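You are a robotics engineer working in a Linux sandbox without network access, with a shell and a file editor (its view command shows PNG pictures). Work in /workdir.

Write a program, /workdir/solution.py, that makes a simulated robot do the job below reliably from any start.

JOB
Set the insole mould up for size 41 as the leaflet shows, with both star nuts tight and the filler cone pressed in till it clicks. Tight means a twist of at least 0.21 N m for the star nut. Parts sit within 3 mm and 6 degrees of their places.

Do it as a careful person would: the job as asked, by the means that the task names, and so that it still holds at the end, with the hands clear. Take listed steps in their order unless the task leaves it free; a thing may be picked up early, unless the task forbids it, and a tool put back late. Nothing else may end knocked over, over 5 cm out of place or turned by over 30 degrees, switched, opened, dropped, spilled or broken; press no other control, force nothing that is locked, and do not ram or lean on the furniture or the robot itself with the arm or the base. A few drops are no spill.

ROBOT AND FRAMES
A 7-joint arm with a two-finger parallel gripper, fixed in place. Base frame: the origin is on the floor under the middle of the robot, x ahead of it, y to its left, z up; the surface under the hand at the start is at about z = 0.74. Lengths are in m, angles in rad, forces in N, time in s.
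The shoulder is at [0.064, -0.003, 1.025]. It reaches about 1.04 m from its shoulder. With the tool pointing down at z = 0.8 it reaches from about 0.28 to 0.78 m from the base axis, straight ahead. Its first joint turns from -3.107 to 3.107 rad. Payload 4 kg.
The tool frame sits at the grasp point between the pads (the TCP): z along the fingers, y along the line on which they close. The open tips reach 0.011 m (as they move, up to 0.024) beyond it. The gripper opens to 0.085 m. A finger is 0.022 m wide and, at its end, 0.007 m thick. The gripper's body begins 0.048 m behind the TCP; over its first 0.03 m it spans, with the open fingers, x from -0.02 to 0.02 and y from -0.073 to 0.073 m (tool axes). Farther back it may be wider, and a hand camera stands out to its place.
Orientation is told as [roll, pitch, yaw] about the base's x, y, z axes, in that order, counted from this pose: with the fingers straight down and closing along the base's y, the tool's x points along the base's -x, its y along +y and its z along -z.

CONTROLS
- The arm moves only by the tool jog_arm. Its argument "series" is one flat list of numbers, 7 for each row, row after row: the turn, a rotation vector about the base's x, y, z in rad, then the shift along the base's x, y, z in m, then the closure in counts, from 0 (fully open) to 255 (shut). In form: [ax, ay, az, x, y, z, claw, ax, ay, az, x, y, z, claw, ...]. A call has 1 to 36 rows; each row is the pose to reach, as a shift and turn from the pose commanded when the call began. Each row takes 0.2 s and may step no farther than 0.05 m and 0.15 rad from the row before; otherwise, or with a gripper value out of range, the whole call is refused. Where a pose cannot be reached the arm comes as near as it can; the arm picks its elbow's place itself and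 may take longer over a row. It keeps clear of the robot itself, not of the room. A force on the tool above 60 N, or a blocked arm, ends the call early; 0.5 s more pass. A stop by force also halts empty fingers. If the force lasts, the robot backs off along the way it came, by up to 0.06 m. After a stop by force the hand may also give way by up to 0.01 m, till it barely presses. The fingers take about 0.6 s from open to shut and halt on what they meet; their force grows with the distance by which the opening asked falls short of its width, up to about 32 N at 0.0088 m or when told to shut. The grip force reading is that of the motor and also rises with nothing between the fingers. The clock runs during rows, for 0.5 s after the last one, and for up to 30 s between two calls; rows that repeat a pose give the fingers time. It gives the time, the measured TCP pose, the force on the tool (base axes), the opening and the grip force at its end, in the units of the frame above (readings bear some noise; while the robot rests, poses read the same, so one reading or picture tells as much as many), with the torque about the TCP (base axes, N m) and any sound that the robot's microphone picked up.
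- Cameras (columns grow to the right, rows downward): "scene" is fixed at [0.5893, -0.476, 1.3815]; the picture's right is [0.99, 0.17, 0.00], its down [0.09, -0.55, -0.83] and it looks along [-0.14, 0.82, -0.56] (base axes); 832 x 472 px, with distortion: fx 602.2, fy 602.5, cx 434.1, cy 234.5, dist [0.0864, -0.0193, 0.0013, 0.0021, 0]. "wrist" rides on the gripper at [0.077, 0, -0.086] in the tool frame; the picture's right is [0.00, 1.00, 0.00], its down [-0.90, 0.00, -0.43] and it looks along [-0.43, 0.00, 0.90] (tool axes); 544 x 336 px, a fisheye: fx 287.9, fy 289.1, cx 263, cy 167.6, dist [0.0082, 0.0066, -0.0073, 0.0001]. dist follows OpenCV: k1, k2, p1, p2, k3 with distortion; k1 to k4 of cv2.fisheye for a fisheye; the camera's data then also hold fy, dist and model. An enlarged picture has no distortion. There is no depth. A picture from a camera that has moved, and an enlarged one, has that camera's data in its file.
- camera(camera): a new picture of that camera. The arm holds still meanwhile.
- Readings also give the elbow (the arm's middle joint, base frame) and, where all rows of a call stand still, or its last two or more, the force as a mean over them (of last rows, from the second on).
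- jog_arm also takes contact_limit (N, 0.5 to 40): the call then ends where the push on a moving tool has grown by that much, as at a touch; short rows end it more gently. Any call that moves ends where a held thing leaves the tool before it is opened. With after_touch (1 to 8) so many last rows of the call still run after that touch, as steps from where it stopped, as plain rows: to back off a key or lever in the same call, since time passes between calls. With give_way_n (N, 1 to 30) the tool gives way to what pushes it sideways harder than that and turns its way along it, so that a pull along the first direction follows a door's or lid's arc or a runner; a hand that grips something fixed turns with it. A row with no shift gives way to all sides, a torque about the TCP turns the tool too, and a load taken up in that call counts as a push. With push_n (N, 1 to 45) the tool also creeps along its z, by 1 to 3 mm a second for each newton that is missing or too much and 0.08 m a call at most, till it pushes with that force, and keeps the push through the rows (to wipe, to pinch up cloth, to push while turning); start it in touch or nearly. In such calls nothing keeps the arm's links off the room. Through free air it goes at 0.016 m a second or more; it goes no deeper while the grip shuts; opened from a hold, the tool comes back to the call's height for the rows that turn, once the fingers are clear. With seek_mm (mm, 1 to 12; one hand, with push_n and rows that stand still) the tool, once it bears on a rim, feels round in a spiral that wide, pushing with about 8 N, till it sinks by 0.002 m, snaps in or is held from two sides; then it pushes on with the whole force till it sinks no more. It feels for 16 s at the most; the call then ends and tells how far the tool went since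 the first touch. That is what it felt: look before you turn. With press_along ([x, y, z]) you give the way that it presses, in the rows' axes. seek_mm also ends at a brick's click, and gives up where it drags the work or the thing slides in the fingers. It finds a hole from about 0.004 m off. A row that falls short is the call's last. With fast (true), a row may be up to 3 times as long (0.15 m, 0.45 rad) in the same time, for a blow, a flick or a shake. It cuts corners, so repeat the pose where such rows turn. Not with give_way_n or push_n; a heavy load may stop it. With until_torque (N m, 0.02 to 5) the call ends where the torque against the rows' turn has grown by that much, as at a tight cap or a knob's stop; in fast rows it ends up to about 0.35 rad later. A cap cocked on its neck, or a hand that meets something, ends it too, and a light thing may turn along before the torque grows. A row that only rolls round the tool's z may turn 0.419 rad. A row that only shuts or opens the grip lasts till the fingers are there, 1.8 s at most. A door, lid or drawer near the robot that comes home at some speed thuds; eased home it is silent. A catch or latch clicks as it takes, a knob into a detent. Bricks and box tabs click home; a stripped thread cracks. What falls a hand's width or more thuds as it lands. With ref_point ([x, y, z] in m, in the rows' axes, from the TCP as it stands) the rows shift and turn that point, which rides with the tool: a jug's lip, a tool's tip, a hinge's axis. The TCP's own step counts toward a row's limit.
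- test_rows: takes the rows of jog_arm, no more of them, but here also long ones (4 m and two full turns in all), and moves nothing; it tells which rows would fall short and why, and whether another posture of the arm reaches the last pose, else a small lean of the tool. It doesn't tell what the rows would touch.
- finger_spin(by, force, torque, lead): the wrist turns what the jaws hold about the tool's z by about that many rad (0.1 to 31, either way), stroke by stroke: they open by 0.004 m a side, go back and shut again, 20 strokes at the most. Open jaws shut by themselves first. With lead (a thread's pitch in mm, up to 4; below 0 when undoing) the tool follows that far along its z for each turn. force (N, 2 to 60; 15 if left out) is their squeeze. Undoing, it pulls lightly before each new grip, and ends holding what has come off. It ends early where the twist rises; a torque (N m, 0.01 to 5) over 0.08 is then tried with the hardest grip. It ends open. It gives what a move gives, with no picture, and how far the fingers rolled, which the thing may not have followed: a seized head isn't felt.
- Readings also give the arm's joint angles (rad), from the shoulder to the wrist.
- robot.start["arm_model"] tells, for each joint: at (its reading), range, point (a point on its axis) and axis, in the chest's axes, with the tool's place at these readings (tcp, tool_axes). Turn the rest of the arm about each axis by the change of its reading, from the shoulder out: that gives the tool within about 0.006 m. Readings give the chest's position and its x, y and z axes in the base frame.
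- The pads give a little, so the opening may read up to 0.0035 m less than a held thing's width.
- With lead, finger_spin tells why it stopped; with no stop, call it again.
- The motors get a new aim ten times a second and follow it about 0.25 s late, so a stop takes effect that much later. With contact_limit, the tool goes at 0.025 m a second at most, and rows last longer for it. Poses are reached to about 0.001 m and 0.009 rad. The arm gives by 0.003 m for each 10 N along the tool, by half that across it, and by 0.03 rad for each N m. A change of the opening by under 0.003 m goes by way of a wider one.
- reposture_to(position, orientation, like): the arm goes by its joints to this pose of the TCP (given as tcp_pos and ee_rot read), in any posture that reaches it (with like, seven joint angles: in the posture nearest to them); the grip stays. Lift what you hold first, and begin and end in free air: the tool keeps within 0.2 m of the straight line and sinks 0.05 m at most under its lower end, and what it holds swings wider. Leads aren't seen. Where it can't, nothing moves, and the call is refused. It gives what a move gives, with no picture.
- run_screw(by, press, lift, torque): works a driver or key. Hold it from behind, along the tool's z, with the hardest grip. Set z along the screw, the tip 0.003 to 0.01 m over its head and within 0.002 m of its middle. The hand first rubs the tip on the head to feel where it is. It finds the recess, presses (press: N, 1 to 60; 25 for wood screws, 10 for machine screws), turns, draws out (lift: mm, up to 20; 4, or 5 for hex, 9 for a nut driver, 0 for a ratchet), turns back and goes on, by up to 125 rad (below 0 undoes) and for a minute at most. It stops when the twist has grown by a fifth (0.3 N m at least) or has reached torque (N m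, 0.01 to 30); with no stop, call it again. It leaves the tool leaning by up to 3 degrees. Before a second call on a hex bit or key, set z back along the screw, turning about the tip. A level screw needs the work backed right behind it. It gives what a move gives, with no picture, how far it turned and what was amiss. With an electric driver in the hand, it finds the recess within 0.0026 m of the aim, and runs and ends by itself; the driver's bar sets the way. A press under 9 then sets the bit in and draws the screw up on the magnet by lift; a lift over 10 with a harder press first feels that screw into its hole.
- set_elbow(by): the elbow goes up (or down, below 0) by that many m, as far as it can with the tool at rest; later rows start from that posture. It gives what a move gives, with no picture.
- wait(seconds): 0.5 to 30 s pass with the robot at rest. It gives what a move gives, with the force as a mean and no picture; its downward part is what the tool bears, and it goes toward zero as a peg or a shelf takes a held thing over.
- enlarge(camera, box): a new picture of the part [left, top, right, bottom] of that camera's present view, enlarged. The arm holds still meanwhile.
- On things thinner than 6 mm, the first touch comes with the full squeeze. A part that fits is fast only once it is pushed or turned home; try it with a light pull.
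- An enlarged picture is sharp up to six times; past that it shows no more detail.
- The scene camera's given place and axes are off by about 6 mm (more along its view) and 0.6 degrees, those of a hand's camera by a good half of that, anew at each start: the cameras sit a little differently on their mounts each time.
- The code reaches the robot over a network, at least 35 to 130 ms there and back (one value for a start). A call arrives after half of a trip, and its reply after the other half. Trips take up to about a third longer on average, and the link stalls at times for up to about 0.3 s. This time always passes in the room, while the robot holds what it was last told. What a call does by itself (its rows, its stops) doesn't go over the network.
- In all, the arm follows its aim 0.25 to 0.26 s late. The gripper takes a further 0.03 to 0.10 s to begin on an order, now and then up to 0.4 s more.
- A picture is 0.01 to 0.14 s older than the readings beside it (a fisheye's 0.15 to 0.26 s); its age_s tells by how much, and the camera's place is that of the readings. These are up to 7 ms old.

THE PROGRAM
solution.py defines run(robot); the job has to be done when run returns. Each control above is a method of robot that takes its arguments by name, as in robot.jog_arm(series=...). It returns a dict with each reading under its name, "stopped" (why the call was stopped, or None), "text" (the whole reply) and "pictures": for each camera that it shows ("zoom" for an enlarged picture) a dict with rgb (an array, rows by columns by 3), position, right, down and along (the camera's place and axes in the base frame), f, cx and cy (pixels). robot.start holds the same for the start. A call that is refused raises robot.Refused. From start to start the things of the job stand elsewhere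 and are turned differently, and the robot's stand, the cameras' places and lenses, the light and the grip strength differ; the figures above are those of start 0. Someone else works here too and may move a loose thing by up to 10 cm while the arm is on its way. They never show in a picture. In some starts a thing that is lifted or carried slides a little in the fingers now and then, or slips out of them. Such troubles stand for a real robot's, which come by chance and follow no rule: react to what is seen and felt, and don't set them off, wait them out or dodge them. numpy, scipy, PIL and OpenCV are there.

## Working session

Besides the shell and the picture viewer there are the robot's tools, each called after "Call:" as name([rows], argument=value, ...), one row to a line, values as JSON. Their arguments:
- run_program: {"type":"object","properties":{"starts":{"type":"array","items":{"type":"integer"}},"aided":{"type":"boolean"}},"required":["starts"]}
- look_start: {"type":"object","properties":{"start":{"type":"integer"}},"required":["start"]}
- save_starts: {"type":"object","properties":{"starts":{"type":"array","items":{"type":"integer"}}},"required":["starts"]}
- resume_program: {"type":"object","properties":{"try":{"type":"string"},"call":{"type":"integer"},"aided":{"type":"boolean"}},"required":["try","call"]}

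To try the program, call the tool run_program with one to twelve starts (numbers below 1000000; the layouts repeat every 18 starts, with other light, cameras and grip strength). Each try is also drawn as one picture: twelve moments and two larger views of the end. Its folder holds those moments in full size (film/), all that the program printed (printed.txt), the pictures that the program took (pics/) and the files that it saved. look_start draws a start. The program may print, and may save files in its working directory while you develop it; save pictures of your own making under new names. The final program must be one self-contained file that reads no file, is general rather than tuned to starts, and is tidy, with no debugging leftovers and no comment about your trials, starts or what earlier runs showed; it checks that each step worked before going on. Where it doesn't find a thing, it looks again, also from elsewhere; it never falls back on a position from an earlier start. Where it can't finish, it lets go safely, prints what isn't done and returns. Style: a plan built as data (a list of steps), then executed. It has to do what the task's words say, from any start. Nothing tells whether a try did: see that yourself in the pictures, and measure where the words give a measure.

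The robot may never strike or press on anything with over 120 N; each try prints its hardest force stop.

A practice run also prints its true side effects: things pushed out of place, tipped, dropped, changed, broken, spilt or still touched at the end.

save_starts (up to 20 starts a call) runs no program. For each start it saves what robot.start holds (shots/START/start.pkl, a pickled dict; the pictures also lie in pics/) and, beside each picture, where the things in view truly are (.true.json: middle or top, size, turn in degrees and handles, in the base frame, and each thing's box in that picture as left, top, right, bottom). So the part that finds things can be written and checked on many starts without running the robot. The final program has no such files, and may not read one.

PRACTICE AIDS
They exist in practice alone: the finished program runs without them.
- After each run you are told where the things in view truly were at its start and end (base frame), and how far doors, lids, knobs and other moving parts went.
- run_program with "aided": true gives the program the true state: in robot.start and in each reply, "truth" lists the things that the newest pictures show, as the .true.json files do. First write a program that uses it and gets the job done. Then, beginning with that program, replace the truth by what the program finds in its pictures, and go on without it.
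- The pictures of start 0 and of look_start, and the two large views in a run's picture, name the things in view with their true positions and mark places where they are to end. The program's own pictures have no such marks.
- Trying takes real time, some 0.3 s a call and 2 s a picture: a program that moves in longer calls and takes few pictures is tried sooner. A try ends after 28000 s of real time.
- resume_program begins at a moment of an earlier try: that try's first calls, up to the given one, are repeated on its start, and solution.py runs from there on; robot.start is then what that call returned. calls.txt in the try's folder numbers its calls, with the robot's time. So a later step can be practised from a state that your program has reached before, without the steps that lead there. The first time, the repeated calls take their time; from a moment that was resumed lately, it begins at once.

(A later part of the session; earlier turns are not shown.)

View /workdir/dev/v/a.png

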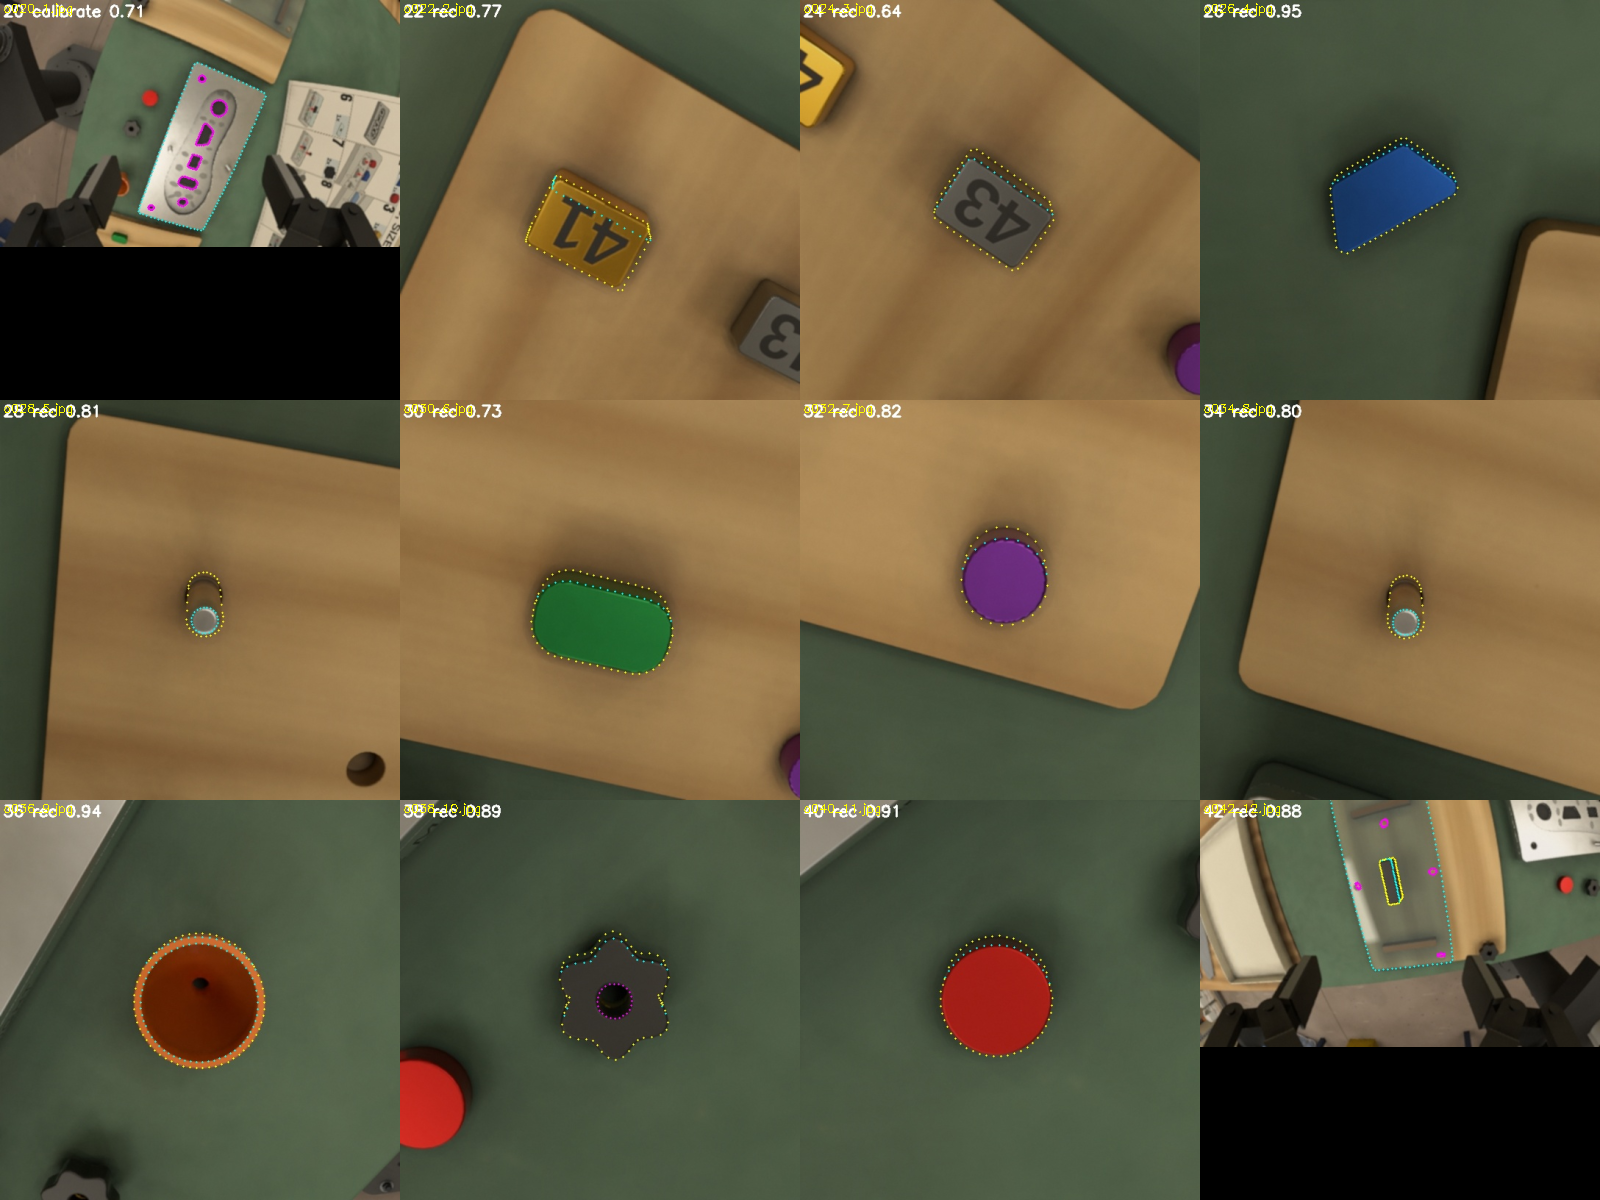

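```bash
cd /workdir && wc -l src/* && cat src/10_geometry.py src/20_things.py
```

```text
  151 src/10_geometry.py
  244 src/20_things.py
  212 src/30_arm.py
  193 src/40_camera.py
  135 src/50_vision.py
   72 src/60_bench.py
  234 src/70_world.py
   59 src/75_pilot.py
  185 src/80_finder.py
  218 src/85_worker.py
   42 src/90_plan.py
 1745 total
"""Set the insole mould up for size 41, in the order of the leaflet.

The hand camera surveys the bench and is calibrated on the mould. Each part is
then found, gripped, measured in the fingers, put in by feel and checked.
Lengths are in m, angles in rad; poses are 4 x 4 matrices in the base frame.
"""
import itertools
import re
from dataclasses import dataclass, field
from functools import cached_property, lru_cache

import cv2
import numpy as np
from scipy import ndimage
from scipy.spatial.transform import Rotation

MM = 0.001
DEG = np.pi / 180
BENCH_Z = 0.74
X, Y, Z = np.eye(3)


class Setback(Exception):
    """A step went wrong in a way that a new attempt may put right."""


# ---------------------------------------------------------------- geometry

def turn(vector):
    return cv2.Rodrigues(np.array(vector, float))[0]


def rotvec(matrix):
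    return Rotation.from_matrix(matrix[:3, :3]).as_rotvec()


def pose(position=(0, 0, 0), rotation=None):
    result = np.eye(4)
    result[:3, 3] = position
    if rotation is not None:
        result[:3, :3] = rotation
    return result


def flat_pose(x, y, z, yaw=0.0):
    return pose((x, y, z), turn(Z * yaw))


def inverse(frame):
    return pose(-frame[:3, 3] @ frame[:3, :3], frame[:3, :3].T)


def carry(frame, points):
    return np.asarray(points) @ frame[:3, :3].T + frame[:3, 3]


def shifted(frame, shift):
    return pose(frame[:3, 3] + shift, frame[:3, :3])


def unit(vector):
    return vector / (np.linalg.norm(vector, axis=-1, keepdims=True) + 1e-12)


def length(vector):
    return float(np.linalg.norm(vector))


def angle_between(a, b):
    return float(np.arccos(np.clip(unit(a) @ unit(b), -1, 1)))


def cross(a, b):
    return np.array([a[1] * b[2] - a[2] * b[1], a[2] * b[0] - a[0] * b[2], a[0] * b[1] - a[1] * b[0]])


def angle_about(a, b, axis):
    """The signed angle from a to b, both square to the axis."""
    return float(np.arctan2(cross(a, b) @ axis, a @ b))


def turn_onto(a, b):
    """The shortest rotation that takes direction a to direction b."""
    axis = cross(a, b)
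    return turn((unit(axis) if length(axis) > 1e-9 else Y) * angle_between(a, b))


def ramp(value, low, high):
    """0 at low, 1 at high and level beyond them."""
    return np.clip((value - low) / (high - low), 0, 1)


def heading(vector):
    return float(np.arctan2(vector[1], vector[0]))


def level(angle):
    return np.array([np.cos(angle), np.sin(angle), 0.0])


def outline(corners, radius, step=2 * MM):
    """Points and outward normals round a point, a convex quadrangle or a fine polygon, grown by radius."""
    corners = np.array(corners, float)
    if len(corners) == 1:
        count = max(24, 12 * round(np.pi * radius / step / 6))
        angles = np.arange(count) * 2 * np.pi / count
        normals = np.c_[np.cos(angles), np.sin(angles)]
        return corners + radius * normals, normals
    if len(corners) > 4:
        normals = unit(np.roll(corners, -1, 0) - np.roll(corners, 1, 0))[:, ::-1] * (1, -1)
        return corners + radius * normals, normals
    points, normals = [], []
    for a, b, c in zip(corners, np.roll(corners, -1, 0), np.roll(corners, -2, 0)):
        first, second = heading(b - a) - np.pi / 2, heading(c - b) - np.pi / 2
        count = max(1, round(length(b - a) / step))
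        for share in (np.arange(count) + 0.5) / count:
            normals.append(level(first)[:2])
            points.append(a + (b - a) * share + radius * normals[-1])
        sweep = (second - first) % (2 * np.pi)
        count = max(2, round(sweep * radius / step))
        for share in (np.arange(count) + 0.5) / count:
            normals.append(level(first + sweep * share)[:2])
            points.append(b + radius * normals[-1])
    return np.array(points), np.array(normals)


def rectangle(long, wide, radius, x=0.0, y=0.0):
    """Corners and radius of a rounded rectangle, as outline takes them."""
    a, b = long / 2 - radius, wide / 2 - radius
    return [(x - a, y - b), (x + a, y - b), (x + a, y + b), (x - a, y + b)], radius


def circle(radius, x=0.0, y=0.0):
    return [(x, y)], radius


def at_height(points, z):
    return np.c_[points, np.full(len(points), z)]


def depth_inside(points, polygon):
    """Distance of points from the edge of a polygon, above 0 inside it."""
    edges = np.roll(polygon, -1, 0) - polygon
    offsets = points[:, None] - polygon
    along = np.clip((offsets * edges).sum(2) / (edges ** 2).sum(1), 0, 1)
    distance = np.linalg.norm(offsets - along[..., None] * edges, axis=2).min(1)
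    share = offsets[..., 1] / (edges[:, 1] + 1e-12)
    crossings = ((share >= 0) & (share < 1) & (offsets[..., 0] < share * edges[:, 0])).sum(1)
    return np.where(crossings % 2 == 1, distance, -distance)


# ---------------------------------------------------------------- shapes

CREASE, BORDER, DARK_INSIDE, LIGHT_INSIDE = range(4)


class Solid:
    """A plan outline swept along z. In mm: its corners, and pairs of z and the outline's growth there."""

    def __init__(self, corners, profile):
        self.corners, self.profile = np.array(corners, float) * MM, np.array(profile, float) * MM
        widest = self.profile[:, 1].max()
        self.step = max(2 * MM, length(np.ptp(self.corners, axis=0)) / 40)
        rim, normals = outline(self.corners, widest, self.step)
        self.rings = np.array([at_height(rim + (grow - widest) * normals, z) for z, grow in self.profile])
        self.outward = at_height(normals, 0)
        self.sides = np.array([unit(at_height(normals * rise, -flare)) for rise, flare in np.diff(self.profile, axis=0)])

    def between(self, low, high, span):
        count = max(1, round(span / self.step))
        return [low + (high - low) * (k + 0.5) / count for k in range(count)]

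    @cached_property
    def skin(self):
        bands = [self.between(low, high, length(high[0] - low[0])) for low, high in zip(self.rings, self.rings[1:])]
        return np.vstack([*self.rings, *itertools.chain(*bands)])

    def distance(self, points):
        if len(self.corners) == 1:
            plan = np.hypot(*(points[:, :2] - self.corners[0]).T)
        else:
            plan = -depth_inside(points[:, :2], self.corners)
        z = points[:, 2]
        side = plan - np.interp(z, *self.profile.T)
        cap = np.maximum(self.profile[0, 0] - z, z - self.profile[-1, 0])
        return np.hypot(np.maximum(side, 0), np.maximum(cap, 0)) + np.minimum(np.maximum(side, cap), 0)

    def edges(self, eye):
        """The edges that face the eye, in runs of points, tangents, outward directions and a role."""
        caps = np.tile(Z, (len(self.outward), 1))
        faces = np.array([-caps, *self.sides, caps])
        seen = (faces * (eye - self.rings[[0, *range(len(self.rings))]])).sum(2) > 0
        along = np.cross(Z, self.outward)
        for k, ring in enumerate(self.rings):
            border = seen[k] != seen[k + 1]
            yield ring[border], along[border], (faces[k] + faces[k + 1])[border], BORDER
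            if k in (0, len(self.rings) - 1):
                crease = seen[k] & seen[k + 1]
                yield ring[crease], along[crease], self.outward[crease], CREASE
        for low, high, side, facing in zip(self.rings, self.rings[1:], self.sides, seen[1:]):
            for k in np.flatnonzero(facing != np.roll(facing, -1)):
                pair = [k, (k + 1) % len(facing)]
                k = pair[np.abs((side[pair] * unit(eye - low[pair])).sum(1)).argmin()]
                points = np.array(self.between(low[k], high[k], length(cross(high[k] - low[k], unit(eye - low[k])))))
                yield points, np.tile(high[k] - low[k], (len(points), 1)), np.tile(side[k], (len(points), 1)), BORDER


def prism(shape, low, high):
    corners, radius = shape
    return Solid(corners, [(low, radius), (high, radius)])


class Mark:
    """A flat outline seen from above, in mm. With half, only its near (1) or far (-1) half shows."""

    def __init__(self, shape, z, role=CREASE, half=0):
        corners, radius = np.array(shape[0], float) * MM, shape[1] * MM
        points, normals = outline(corners, radius, max(2 * MM, length(np.ptp(corners, axis=0)) / 40))
        self.points, self.outward = at_height(points, z * MM), at_height(normals, 0)
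        self.role, self.half = role, half

    def edges(self, eye):
        sight = unit(eye - self.points)
        shown = (sight[:, 2] > 0.3) & (self.half * (sight * self.outward).sum(1) >= -0.03)
        yield self.points[shown], np.cross(Z, self.outward[shown]), self.outward[shown], self.role


@dataclass(eq=False)
class Kind:
    """What one sort of thing is like; the fields from colour on are for loose parts."""
    name: str
    solids: list
    marks: list = field(default_factory=list)
    hollow: Solid = None
    outlined: int = 1  # how many of the solids show their edges, besides the marks
    colour: object = None
    rests: tuple = ()  # ways to lie: what points down, and after how many degrees it looks alike
    grips: tuple = ()  # lines along which the fingers may close on the first solid
    period: int = 15  # degrees after which it fits its seat again
    two_sided: bool = False
    steady: float = 0  # how far it may lean when let go and still come to stand
    sunk: float = 0  # how deep it stands in its hole in the board
    sign: tuple = None  # what shows its way round: a tone, spots that are low in it, their size and depth

    @cached_property
    def skin(self):
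        return np.vstack([solid.skin for solid in self.solids])

    @cached_property
    def radius(self):
        return np.linalg.norm(self.skin, axis=1).max()

    @cached_property
    def symmetries(self):
        """The turns that leave the part as good as it was."""
        flips = [np.eye(3), turn(Y * np.pi)][:1 + self.two_sided]
        return [pose(rotation=turn(Z * yaw * DEG) @ flip) for yaw in range(0, 360, self.period) for flip in flips]

    def height(self, rotation):
        """How far the origin is above the lowest point."""
        return -(self.skin @ rotation[2, :3]).min()

    def distance(self, points):
        distance = np.min([solid.distance(points) for solid in self.solids], axis=0)
        return np.maximum(distance, -self.hollow.distance(points)) if self.hollow else distance

    def edges(self, frame, eye):
        """Points on the visible edges, unit steps across them as the eye sees it, and their roles."""
        local = carry(inverse(frame), eye)
        runs = [run for piece in self.solids[:self.outlined] for run in piece.edges(local)]
        runs += [run for mark in self.marks for run in mark.edges(local)]
        points, along, outward = (np.vstack([run[k] for run in runs]) for k in range(3))
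        roles = np.concatenate([np.full(len(run[0]), run[3]) for run in runs])
        sight = unit(local - points)
        across = unit(np.cross(along, sight))
        across *= np.sign((across * outward).sum(1, keepdims=True) + 1e-9)
        rays = (points[:, None] + sight[:, None] * np.array([4, 9, 15, 22, 30, 40])[:, None] * MM).reshape(-1, 3)
        shown = np.ones(len(points), bool)
        for solid in self.solids[:self.outlined]:
            shown &= solid.distance(rays).reshape(len(points), -1).min(1) > -0.8 * MM
        return carry(frame, points[shown]), across[shown] @ frame[:3, :3].T, roles[shown]


@dataclass(eq=False)
class Thing:
    kind: Kind
    frame: np.ndarray
    view: object = None  # the close look that found it there
    seat: np.ndarray = None  # its pose in the mould's frame, once it is in place

    @property
    def position(self):
        return self.frame[:3, 3]

    @property
    def skin(self):
        return carry(self.frame, self.kind.skin)

    def distance(self, points):
        return self.kind.distance(carry(inverse(self.frame), points))


# ---------------------------------------------------------------- colours

def vivid(hue, spread, least):
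    """A test for a colour: hue and spread in degrees, and the least saturation."""
    def likeness(tones):
        along = tones[..., 0] * np.cos(hue * DEG) + tones[..., 1] * np.sin(hue * DEG)
        aside = np.abs(tones[..., 1] * np.cos(hue * DEG) - tones[..., 0] * np.sin(hue * DEG))
        return ramp(along, 0.7 * least, 1.2 * least) * ramp(np.arctan2(aside, along), 1.3 * spread * DEG, 0.7 * spread * DEG)
    return likeness


def neutral(darkest, lightest):
    """A test for grey between two brightnesses, counted from the bench's."""
    def likeness(tones):
        return (ramp(np.hypot(tones[..., 0], tones[..., 1]), 0.17, 0.08)
                * ramp(tones[..., 2], darkest - 0.1, darkest + 0.1) * ramp(tones[..., 2], lightest + 0.1, lightest - 0.1))
    return likeness


REDNESS, BLUENESS, BRIGHTNESS = range(3)
BENCH_CAST = (-0.205, -0.16)
BENCH_GREEN = vivid(-142, 30, 0.13)
WOOD = vivid(-60, 16, 0.2)
PALE = neutral(0.1, 9)
DARK_GREY = neutral(-9, -0.02)
BLACK = neutral(-9, -0.22)


def not_green(tones):
    return ramp(tones[..., 0], -0.15, -0.07)


# ---------------------------------------------------------------- the mould and its parts (mm)

POCKET_FLOOR, CAVITY_FLOOR, MOULD_TOP, PLATE_TOP, STUD_TOP = 14, 19, 29, 39, 54
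STUDS = [(0, -57), (0, 57)]
PIN_HOLES = [(-132, -50), (132, -50)]
FILLER_HOLE = (82, -3)
HEEL_AT, ARCH_AT, PLUG_AT, BALL_AT, TOE_AT = (-96, 0), (-40, -3.6), (14, -3), (59, 1), (104, 7)
ARCH_CORNERS = np.array([(-18, -7.35), (18, -7.35), (10.9, 7.35), (-10.9, 7.35)])
CAVITY = [(-131, 0), (-127, -13), (-120, -22), (-108, -29), (-88, -32), (-25, -37), (30, -43.5), (60, -43.5),
          (85, -38), (105, -28), (120, -15), (131, 10), (119, 33), (103, 41), (85, 45), (56, 46), (12, 32),
          (-26, 27), (-88, 32), (-108, 29), (-121, 21)]
POCKETS = [circle(14.5, *HEEL_AT), (ARCH_CORNERS + ARCH_AT, 3.65), rectangle(27, 19, 2.5, *PLUG_AT),
           rectangle(21, 37, 9, *BALL_AT), circle(9, *TOE_AT)]
PLATE_HOLES = ([circle(5.1, *spot) for spot in STUDS] + [circle(5.5, *spot) for spot in PIN_HOLES]
               + [circle(6.1, *FILLER_HOLE)])
STAR = [(14.1 + 1.9 * np.cos(6 * angle)) * level(angle)[:2] for angle in np.arange(0, 360, 7.5) * DEG]
ROUND = tuple(level(angle * DEG) for angle in range(0, 180, 15))

MOULD = Kind("mould", [prism(rectangle(310, 144, 8), 0, MOULD_TOP)]
             + [prism(circle(4, *spot), MOULD_TOP, STUD_TOP) for spot in STUDS],
             marks=[Mark(rectangle(310, 144, 8), MOULD_TOP - 0.5)]
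             + [Mark(shape, CAVITY_FLOOR, DARK_INSIDE) for shape in POCKETS]
             + [Mark(circle(5.6, *spot), MOULD_TOP, DARK_INSIDE) for spot in PIN_HOLES],
             hollow=Solid(CAVITY, [(CAVITY_FLOOR, -3), (CAVITY_FLOOR + 3, -1), (200, -1)]), outlined=0)
PARTS_BOARD = Kind("parts board", [prism(rectangle(190, 290, 8), 0, 18)])
LID_BOARD = Kind("lid board", [prism(rectangle(240, 310, 8), 0, 9)]
                 + [prism(rectangle(90, 12, 1, -42, y), 9, 23) for y in (-112, 112)],
                 marks=[Mark(rectangle(90, 12, 1, -42, y), 23) for y in (-112, 112)])
LEAFLET = Kind("leaflet", [prism(rectangle(420, 300, 1), -4, 0)])
LEAFLET_STANCE = pose((0, 0, 0), turn(X * 62 * DEG)) @ pose((0, 150 * MM, 0))
FIXTURES = (LEAFLET, MOULD, PARTS_BOARD, LID_BOARD)

HEEL = Kind("heel core", [prism(circle(14), -7, 7)], colour=vivid(-5, 20, 0.5),
            rests=((-Z, 0), (X, 180)), grips=(*ROUND, Z), two_sided=True, steady=40 * DEG)
ARCH = Kind("arch core", [prism((ARCH_CORNERS, 3.15), -7, 7)], colour=vivid(140, 22, 0.35),
            rests=((-Z, 360), (-Y, 180), (Y, 180)), grips=(X, Y, Z, level(25.8 * DEG), level(-25.8 * DEG)),
            period=360, two_sided=True, steady=40 * DEG)
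PLUG = Kind("size plug 41", [prism(rectangle(26, 18, 2), -7, 7)], colour=vivid(-82, 14, 0.3),
            rests=((-Z, 180), (Y, 180), (X, 180)), grips=(X, Y, Z), period=360, steady=30 * DEG,
            sign=(BRIGHTNESS, [(-2.4, 0, 7), (-7.5, -2.5, 7), (8, -5.3, 7), (5.2, 0, 7)], 2.4, 0.5))
SPARE_PLUG = Kind("size plug 43", PLUG.solids, rests=((-Z, 180),))
BALL = Kind("ball core", [prism(rectangle(20, 36, 8.5), -7, 7)], colour=vivid(-150, 18, 0.55),
            rests=((-Z, 180), (X, 180)), grips=(X, Y, Z), period=180, two_sided=True, steady=35 * DEG)
TOE = Kind("toe core", [prism(circle(8.5), -7, 7)], colour=vivid(54, 22, 0.45),
           rests=((-Z, 0), (X, 180)), grips=(*ROUND, Z), two_sided=True, steady=30 * DEG)
PIN = Kind("guide pin", [Solid([(0, 0)], [(-22.5, 3.5), (-20, 5), (20, 5), (22.5, 3.5)])],
           rests=((-Z, 0), (X, 180)), grips=ROUND, two_sided=True, sunk=13 * MM)
PLATE = Kind("clear plate", [prism(rectangle(60, 15.8, 3), -10, 18.5), prism(rectangle(290, 136, 7), -20, -10)],
             marks=[Mark(shape, z, LIGHT_INSIDE, half) for shape in PLATE_HOLES for z, half in ((-10, 1), (-20, -1))]
             + [Mark(rectangle(290, 136, 7), -10)], colour=BLACK, rests=((-Z, 180),), grips=(X, Y), period=360,
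             sign=(BLUENESS, [(*spot, -14) for spot in (*PIN_HOLES, FILLER_HOLE)], 10, 0.08))
NUT = Kind("star nut", [prism((STAR, 0), -4.5, 9.5), prism(circle(8), -9.5, -4.5)],
           marks=[Mark(circle(4.6), 9.5, DARK_INSIDE)], outlined=2, colour=DARK_GREY,
           rests=((-Z, 60), (Z, 60), (Y, 360)), grips=tuple(level(angle * DEG) for angle in (30, 90, 150)),
           period=60, steady=20 * DEG)
CONE = Kind("filler cone", [Solid([(0, 0)], [(-24.5, 5.9), (-15.6, 5.9), (-15.5, 11), (-1.5, 11), (14.5, 19.9), (24.5, 19.9)])],
            marks=[Mark(circle(17.9), 24.5)], colour=vivid(-52, 16, 0.62),
            rests=((-Z, 0), (Z, 0), (unit(np.array([0.966, 0, -0.26])), 360)), grips=ROUND)
BOARD_PLACES = ((PIN, (-50, 100)), (PIN, (50, 100)), (SPARE_PLUG, (0, -105)))
```

```bash
cd /workdir && cat src/30_arm.py src/40_camera.py
```

```text
# ---------------------------------------------------------------- hand and arm

HAND_DOWN = np.diag([-1.0, 1.0, -1.0])
FULL_OPENING = 85 * MM
OPENING_BY_COUNTS = ((0, 40, 80, 120, 160, 200, 240, 255),
                     (85.2, 72.5, 58.2, 45.3, 31.5, 18.2, 5.1, 0.0))
SHUT = 255


def counts(opening):
    claw, width = OPENING_BY_COUNTS
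    return float(np.interp(-opening / MM, -np.array(width), claw))


def tip_reach(opening):
    """How far the finger tips stand beyond the TCP."""
    return np.sqrt((57.5 * MM) ** 2 - (opening / 2 - 5.5 * MM) ** 2) - 33 * MM


def hand_down(yaw):
    return turn(Z * yaw) @ HAND_DOWN


def loft(low, high, step):
    """Points on the skin of a body between two rectangles (x0, x1, y0, y1, z), given in mm."""
    low, high = np.array(low, float), np.array(high, float)
    points = []
    for share in np.linspace(0, 1, 2 + int(abs(high[4] - low[4]) / step)):
        x0, x1, y0, y1, z = low + (high - low) * share
        xs = np.linspace(x0, x1, 2 + int((x1 - x0) / step))
        ys = np.linspace(y0, y1, 2 + int((y1 - y0) / step))
        points += [(x, y, z) for x in xs for y in ys if share == 0 or x in (x0, x1) or y in (y0, y1)]
    return np.array(points) * MM


@lru_cache(maxsize=None)
def finger_pieces(opening_mm):
    """Convex pieces of the fingers as points in the tool frame, each with the room (mm) that it should keep."""
    pad, tip = opening_mm / 2, tip_reach(opening_mm * MM) / MM
    knuckle = 62 + 11 * opening_mm / 85
    finger = [(loft((-11, 11, pad, pad + 7, tip), (-11, 11, pad, pad + 7, tip - 38), 6), 0),
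              (loft((-7.5, 7.5, pad + 8, pad + 12, tip - 6), (-8, 8, pad + 8, pad + 14, tip - 38), 8), 0),
              (loft((-14, 14, pad, pad + 14, tip - 38), (-18, 18, pad, pad + 30, tip - 48), 9), 2),
              (loft((-18, 18, pad, pad + 31, tip - 52), (-19, 19, 20, knuckle, tip - 92), 12), 3)]
    return finger + [(points * (1, -1, 1), room) for points, room in finger]


@lru_cache(maxsize=None)
def hand_skin(opening_mm):
    """Points on the whole hand in the tool frame, and the room that each should keep."""
    pieces = list(finger_pieces(opening_mm))
    pieces += [(loft((-56, -30, -17, 17, -82), (-56, -30, -17, 17, -122), 14), 8),
               (loft((64, 92, -16, 16, -80), (45, 100, -16, 16, -115), 14), 8),
               (loft((40, 78, -43, 43, -136), (40, 78, -43, 43, -172), 22), 8)]
    ring = outline(*circle(46 * MM), 18 * MM)[0]
    pieces += [(at_height(ring * (0.85 if z > -140 else 1), z * MM), 8) for z in range(-100, -350, -30)]
    return (np.vstack([points for points, _ in pieces]),
            np.concatenate([np.full(len(points), room * MM) for points, room in pieces]))


class Reach:
    """What the arm can reach with its elbow up."""

    def __init__(self, start):
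        model = start["arm_model"]
        points = np.array(model["point"]) + start["chest position"]
        self.shoulder = np.array([points[0, 0], points[0, 1], points[1, 2]])
        self.upper = length(points[3] - points[1])
        self.fore = length(points[5] - points[3])
        self.hand = length(np.array(model["tcp"]) + start["chest position"] - points[5])

    def azimuth(self, point):
        return heading(point - self.shoulder)

    def radius(self, point):
        return length((point - self.shoulder)[:2])

    def spare(self, tool):
        """How much farther the wrist could go out, for one pose or many."""
        wrist = tool[..., :3, 3] - self.hand * tool[..., :3, 2] - self.shoulder
        return self.upper + self.fore - 4 * MM - np.linalg.norm(wrist, axis=-1)

    def drawn_in(self, tool):
        """The pose, moved toward the shoulder if it is not well within reach."""
        return shifted(tool, 1.1 * min(self.spare(tool) - 6 * MM, 0) * level(self.azimuth(tool[:3, 3])))

    def joints(self, tool):
        """The seven joint angles for a pose within reach."""
        axis = tool[:3, 2]
        wrist = tool[:3, 3] - self.hand * axis - self.shoulder
        span, out = length(wrist), unit(wrist)
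        along = min((span ** 2 + self.upper ** 2 - self.fore ** 2) / (2 * span), self.upper)
        elbow = along * out + np.sqrt(self.upper ** 2 - along ** 2) * unit(Z - out[2] * out)
        forearm, left = unit(wrist - elbow), level(heading(wrist) + np.pi / 2)
        hinge = unit(cross(forearm, axis))
        return np.array([heading(wrist), angle_about(Z, elbow, left), 0, angle_between(elbow, forearm),
                         angle_about(left, hinge, -forearm), angle_between(forearm, axis),
                         angle_about(-hinge, tool[:3, 1], -axis)])

    def slack(self, tool):
        """About the angle by which the tightest joint is inside its useful range."""
        spare = 12 * self.spare(tool)
        if spare <= 0:
            return spare
        _, _, _, fold, twist, bend, roll = self.joints(tool)
        return min(spare, 2.4 - fold, 1.7 - abs(twist), 1.98 - bend, bend - 0.3, 2.92 - abs(roll))

    def split(self, tool):
        """A pose as azimuth, radius, height, roll and lean, which blend without passing a joint's end."""
        azimuth = self.azimuth(tool[:3, 3])
        local = turn(-Z * azimuth) @ tool[:3, :3]
        lean = turn_onto(-Z, local[:, 2])
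        roll = heading(-(lean.T @ local)[:, 0]) % (2 * np.pi)
        return np.r_[azimuth, self.radius(tool[:3, 3]), tool[2, 3], roll, rotvec(lean)[:2]]

    def join(self, azimuth, radius, height, roll, lean_side, lean_in):
        position = self.shoulder * (1, 1, 0) + radius * level(azimuth) + height * Z
        return pose(position, turn(Z * azimuth) @ turn([lean_side, lean_in, 0]) @ hand_down(roll))

    def arc(self, start, end, step):
        a, b = self.split(start), self.split(end)
        span = np.abs(b - a)
        travel = length([span[0] * max(a[1], b[1]), span[1], span[2]])
        count = int(1 + max(travel / step, (abs(b[0] - a[0] + b[3] - a[3]) + length(span[4:])) / (3 * step)))
        return [self.join(*(a + (b - a) * k / count)) for k in range(1, count + 1)]


def line(start, end, step):
    shift, swing = end[:3, 3] - start[:3, 3], rotvec(end @ inverse(start))
    count = int(1 + max(length(shift) / step, length(swing) / 0.14))
    return [pose(start[:3, 3] + shift * k / count, turn(swing * k / count) @ start[:3, :3])
            for k in range(1, count + 1)]


class Arm:
    """The robot's controls, with poses in place of rows."""

    def __init__(self, robot):
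        self.robot = robot
        self.claw, self.sounds = 0.0, []
        self.note(robot.start)
        self.aim = self.tool

    def note(self, reply):
        self.reply = reply
        self.tool = pose(reply["tcp_pos"], Rotation.from_euler("xyz", reply["ee_rot"]).as_matrix() @ HAND_DOWN)
        self.width = reply["width"]
        self.force = np.array(reply["contact_force"])
        self.sounds += re.findall(r"heard: (\w+)", reply["text"])
        return reply

    @property
    def position(self):
        return self.tool[:3, 3]

    def rows(self, rows, **options):
        series = [float(value) for row in rows for value in row]
        return self.note(self.robot.jog_arm(series=series, **options))

    def follow(self, poses, rest=0, **options):
        """Go through the poses; tells whether the arm got to the last one."""
        path = [step for a, b in zip([self.aim, *poses], poses) for step in line(a, b, 48 * MM)] + [poses[-1]] * rest
        while path:
            rows = []
            while path and len(rows) < 36:
                swing = rotvec(path[0] @ inverse(self.aim))
                if rows and length(swing) > 2.8:
                    break
                last = path.pop(0)
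                rows.append([*swing, *(last[:3, 3] - self.aim[:3, 3]), self.claw])
            reply = self.rows(rows, **options)
            if reply["stopped"] or "out of reach" in reply["text"]:
                self.aim = self.tool
                return False
            self.aim = last
        return True

    def straight(self, target, step=20 * MM, rest=0, **options):
        return self.follow(line(self.aim, target, step), rest, **options)

    def shift(self, offset, step=20 * MM, rest=0, **options):
        return self.straight(shifted(self.aim, offset), step, rest, **options)

    def settle(self, target, point=(0, 0, 0)):
        """Correct the aim until a point that rides with the tool is where the target pose puts it."""
        for _ in range(4):
            miss, swing = carry(target, point) - carry(self.tool, point), rotvec(target @ inverse(self.tool))
            if length(miss) < 0.6 * MM and length(swing) < 0.012:
                break
            turned = pose(self.aim[:3, 3], turn(swing) @ self.aim[:3, :3])
            self.follow([shifted(turned, carry(self.aim, point) + miss - carry(turned, point))], rest=2)
        self.aim = target

    def reposture(self, target, joints):
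        orientation = Rotation.from_matrix(target[:3, :3] @ HAND_DOWN).as_euler("xyz")
        self.note(self.robot.reposture_to(position=target[:3, 3].tolist(), orientation=orientation.tolist(),
                                          like=joints.tolist()))
        self.wait()
        self.aim = self.tool

    def grip(self, claw):
        self.claw = claw
        self.rows([[0] * 6 + [claw]])

    def open_to(self, opening):
        if abs(counts(opening) - self.claw) > 1:
            self.grip(counts(opening))

    def wait(self, seconds=0.5):
        return self.note(self.robot.wait(seconds=seconds))


# ---------------------------------------------------------------- pictures

def camera_frame(picture):
    u, _, vt = np.linalg.svd(np.c_[picture["right"], picture["down"], picture["along"]])
    return pose(picture["position"], u @ vt)


class Mount:
    """How the camera truly sits, relative to where it is said to sit, and how it renders grey."""

    def __init__(self):
        self.offsets = np.zeros(6)
        self.grey = np.zeros(3, np.float32)

    @property
    def error(self):
        return pose(self.offsets[:3], turn(self.offsets[3:]))

    def balance(self, views):
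        """Take the colour cast and the exposure from the green bench top."""
        tones = np.vstack([view.raw_tones[::3, ::3].reshape(-1, 3) for view in views])
        tones = tones[(tones[:, 0] + tones[:, 1] < -0.2) & (tones[:, 0] < 0)]
        if len(tones) < 500:
            raise Setback("the bench is not in sight")
        bench = np.median(tones, axis=0)
        bench = np.median(tones[np.linalg.norm(tones[:, :2] - bench[:2], axis=1) < 0.08], axis=0)
        self.grey = np.float32(bench - (*BENCH_CAST, 0))


class View:
    """A picture with its camera's geometry."""

    def __init__(self, picture, mount, tool=None, opening=FULL_OPENING):
        self.rgb = np.asarray(picture["rgb"])
        self.stated = camera_frame(picture)
        self.mount, self.tool, self.opening = mount, tool, opening
        self.focal = np.array([picture["f"], picture.get("fy", picture["f"])])
        self.centre = np.array([picture["cx"], picture["cy"]])
        self.model = picture.get("model")
        self.dist = np.array(picture.get("dist", np.zeros(5)), float)
        self.size = np.array(self.rgb.shape[1::-1])

    @property
    def frame(self):
        return self.stated @ self.mount.error

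    @property
    def eye(self):
        return self.frame[:3, 3]

    def pixels(self, local):
        """Pixels of points given in the camera's own frame."""
        xy, z, k = local[..., :2], local[..., 2:], self.dist
        if self.model == "fisheye":
            radius = np.linalg.norm(xy, axis=-1, keepdims=True) + 1e-12
            angle = np.minimum(np.arctan2(radius, z), 1.4)
            xy = xy / radius * angle * (1 + np.polyval(np.r_[k[3::-1], 0], angle ** 2))
        else:
            xy = np.clip(xy / np.maximum(z, 1e-3), -2.5, 2.5)
            if self.model:
                square = np.minimum((xy ** 2).sum(-1, keepdims=True), 2)
                xy = xy * (1 + k[0] * square + k[1] * square ** 2)
        return self.centre + self.focal * xy

    def project(self, points):
        return self.pixels(carry(inverse(self.frame), points))

    def rays(self, pixels):
        goal = (np.asarray(pixels, float) - self.centre) / self.focal
        guess = goal.copy()
        for _ in range(6):
            if self.model == "fisheye":
                angle = np.linalg.norm(guess, axis=-1, keepdims=True)
                local = np.concatenate([unit(guess) * np.sin(angle), np.cos(angle)], -1)
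            else:
                local = np.concatenate([guess, np.ones_like(guess[..., :1])], -1)
            guess = guess + goal - (self.pixels(local) - self.centre) / self.focal
        return unit(local) @ self.frame[:3, :3].T

    def on_level(self, pixels, z):
        rays = self.rays(pixels)
        return self.eye + rays * (z - self.eye[2]) / np.minimum(rays[..., 2:], -1e-3)

    def scale(self, point):
        """Pixels for each metre at that point."""
        return self.focal[0] / length(point - self.eye)

    def inside(self, pixels, border=0):
        return ((pixels >= border) & (pixels <= self.size - 1 - border)).all(-1)

    def sample(self, image, pixels):
        pixels = np.asarray(pixels, np.float32)
        grid = pixels if pixels.ndim == 3 else pixels.reshape(-1, 1, 2)
        values = cv2.remap(image, grid, None, cv2.INTER_LINEAR)
        return values.reshape(pixels.shape[:-1] + image.shape[2:])

    @cached_property
    def raw_tones(self):
        """Redness, blueness and brightness on a log scale, so that shade leaves the first two alone."""
        red, green, blue = np.log(cv2.GaussianBlur(np.float32(self.rgb), (0, 0), 0.6) + 10).transpose(2, 0, 1)
        return np.dstack([red - green, blue - green, (red + green + blue) / 3])

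    def tones(self, blur=0.0):
        tones = self.raw_tones - self.mount.grey
        return cv2.GaussianBlur(tones, (0, 0), blur) if blur > 0.4 else tones

    def cover(self, clouds, margin):
        """A mask of what lies behind each of these convex clouds of points."""
        mask = np.zeros(self.rgb.shape[:2], np.uint8)
        for cloud in clouds:
            cloud = cloud[(cloud - self.eye) @ self.frame[:3, 2] > 5 * MM]
            if len(cloud) > 2:
                hull = cv2.convexHull(np.int32(np.round(self.project(cloud))))
                cv2.fillConvexPoly(mask, hull, 1)
                cv2.polylines(mask, [hull], True, 1, 1 + int(2 * margin * self.focal[0]))
        return mask

    def open_area(self, things=(), margin=0.02):
        """A mask of the pixels that neither the fingers nor these things hide."""
        fingers = [carry(self.tool, points) for points, _ in finger_pieces(round(self.opening / MM))]
        return np.float32(1 - self.cover(fingers + [thing.skin for thing in things], margin))


class HandCamera:
    def __init__(self, robot, arm):
        self.robot, self.arm, self.mount = robot, arm, Mount()
        self.lens = View(robot.start["pictures"]["wrist"], self.mount)
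        self.offset = inverse(arm.tool) @ self.lens.stated

    def view(self, picture):
        return View(picture, self.mount, self.arm.tool, self.arm.width)

    def whole(self):
        return self.view(self.robot.camera(camera="wrist")["pictures"]["wrist"])

    def close_up(self, point, radius):
        """An enlarged picture of what lies within that radius of a point."""
        self.lens.stated = self.arm.tool @ self.offset
        half = max(round(radius * self.lens.scale(point)), 46)
        if 2 * half >= self.lens.size.min():
            return self.whole()
        middle = np.clip(np.round(self.lens.project(point)), half, self.lens.size - half)
        box = [int(side) for side in (*(middle - half), *(middle + half))]
        return self.view(self.robot.enlarge(camera="wrist", box=box)["pictures"]["zoom"])


class Chart:
    """Views laid flat on one level of the room."""

    def __init__(self, views, centre, half, cell, hiding=(), margin=0.02):
        self.cell, self.middle = cell, round(half / cell)
        steps = np.arange(-self.middle, self.middle + 1) * cell
        self.points = centre + np.stack(np.broadcast_arrays(steps[:, None], steps[None], 0.0), -1)
        self.layers = []
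        for view in views:
            pixels = view.project(self.points)
            steep = ramp(unit(view.eye - self.points)[..., 2], 0.4, 0.9) ** 2
            weight = view.sample(view.open_area(hiding, margin), pixels) * view.inside(pixels, 1) * steep
            self.layers.append((view.sample(view.tones(0.4 * cell * view.scale(centre)), pixels), np.float32(weight)))

    @cached_property
    def weight(self):
        return sum(weight for _, weight in self.layers)

    @cached_property
    def work_top(self):
        """How much each cell looks like the bench, a board or the mould."""
        return np.maximum(self.share(lambda tones: np.maximum.reduce([test(tones) for test in (BENCH_GREEN, WOOD, PALE)])), 0)

    def share(self, colour):
        """How much each cell is of that colour: from -1 to 1, and 0 where nothing was seen."""
        return np.float32(sum((2 * colour(tones) - 1) * weight for tones, weight in self.layers) / (self.weight + 0.02))

    def sweep(self, maps, offsets, weights, half):
        """The weighted sum of each map at its offset, for every cell within half of the middle."""
        span = round(half / self.cell)
        total = np.zeros((2 * span + 1,) * 2, np.float32)
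        corners = np.clip(np.int32(np.round(offsets[:, :2] / self.cell)) + self.middle - span, 0, 2 * (self.middle - span))
        for image, (i, j), weight in zip(maps, corners, np.float32(weights)):
            total += weight * image[i:i + len(total), j:j + len(total)]
        return total

    def peaks(self, scores, apart):
        """Score, place and index of each of a sweep's summits, the highest first."""
        summits = np.argwhere((scores > 0) & (scores >= ndimage.maximum_filter(scores, 1 + 2 * round(apart / self.cell))))
        found = [(float(scores[i, j]), self.place(scores, (i, j)), (i, j)) for i, j in summits]
        return sorted(found, key=lambda peak: -peak[0])

    def place(self, scores, index):
        i, j = np.array(index) + self.middle - len(scores) // 2
        return self.points[i, j]
```

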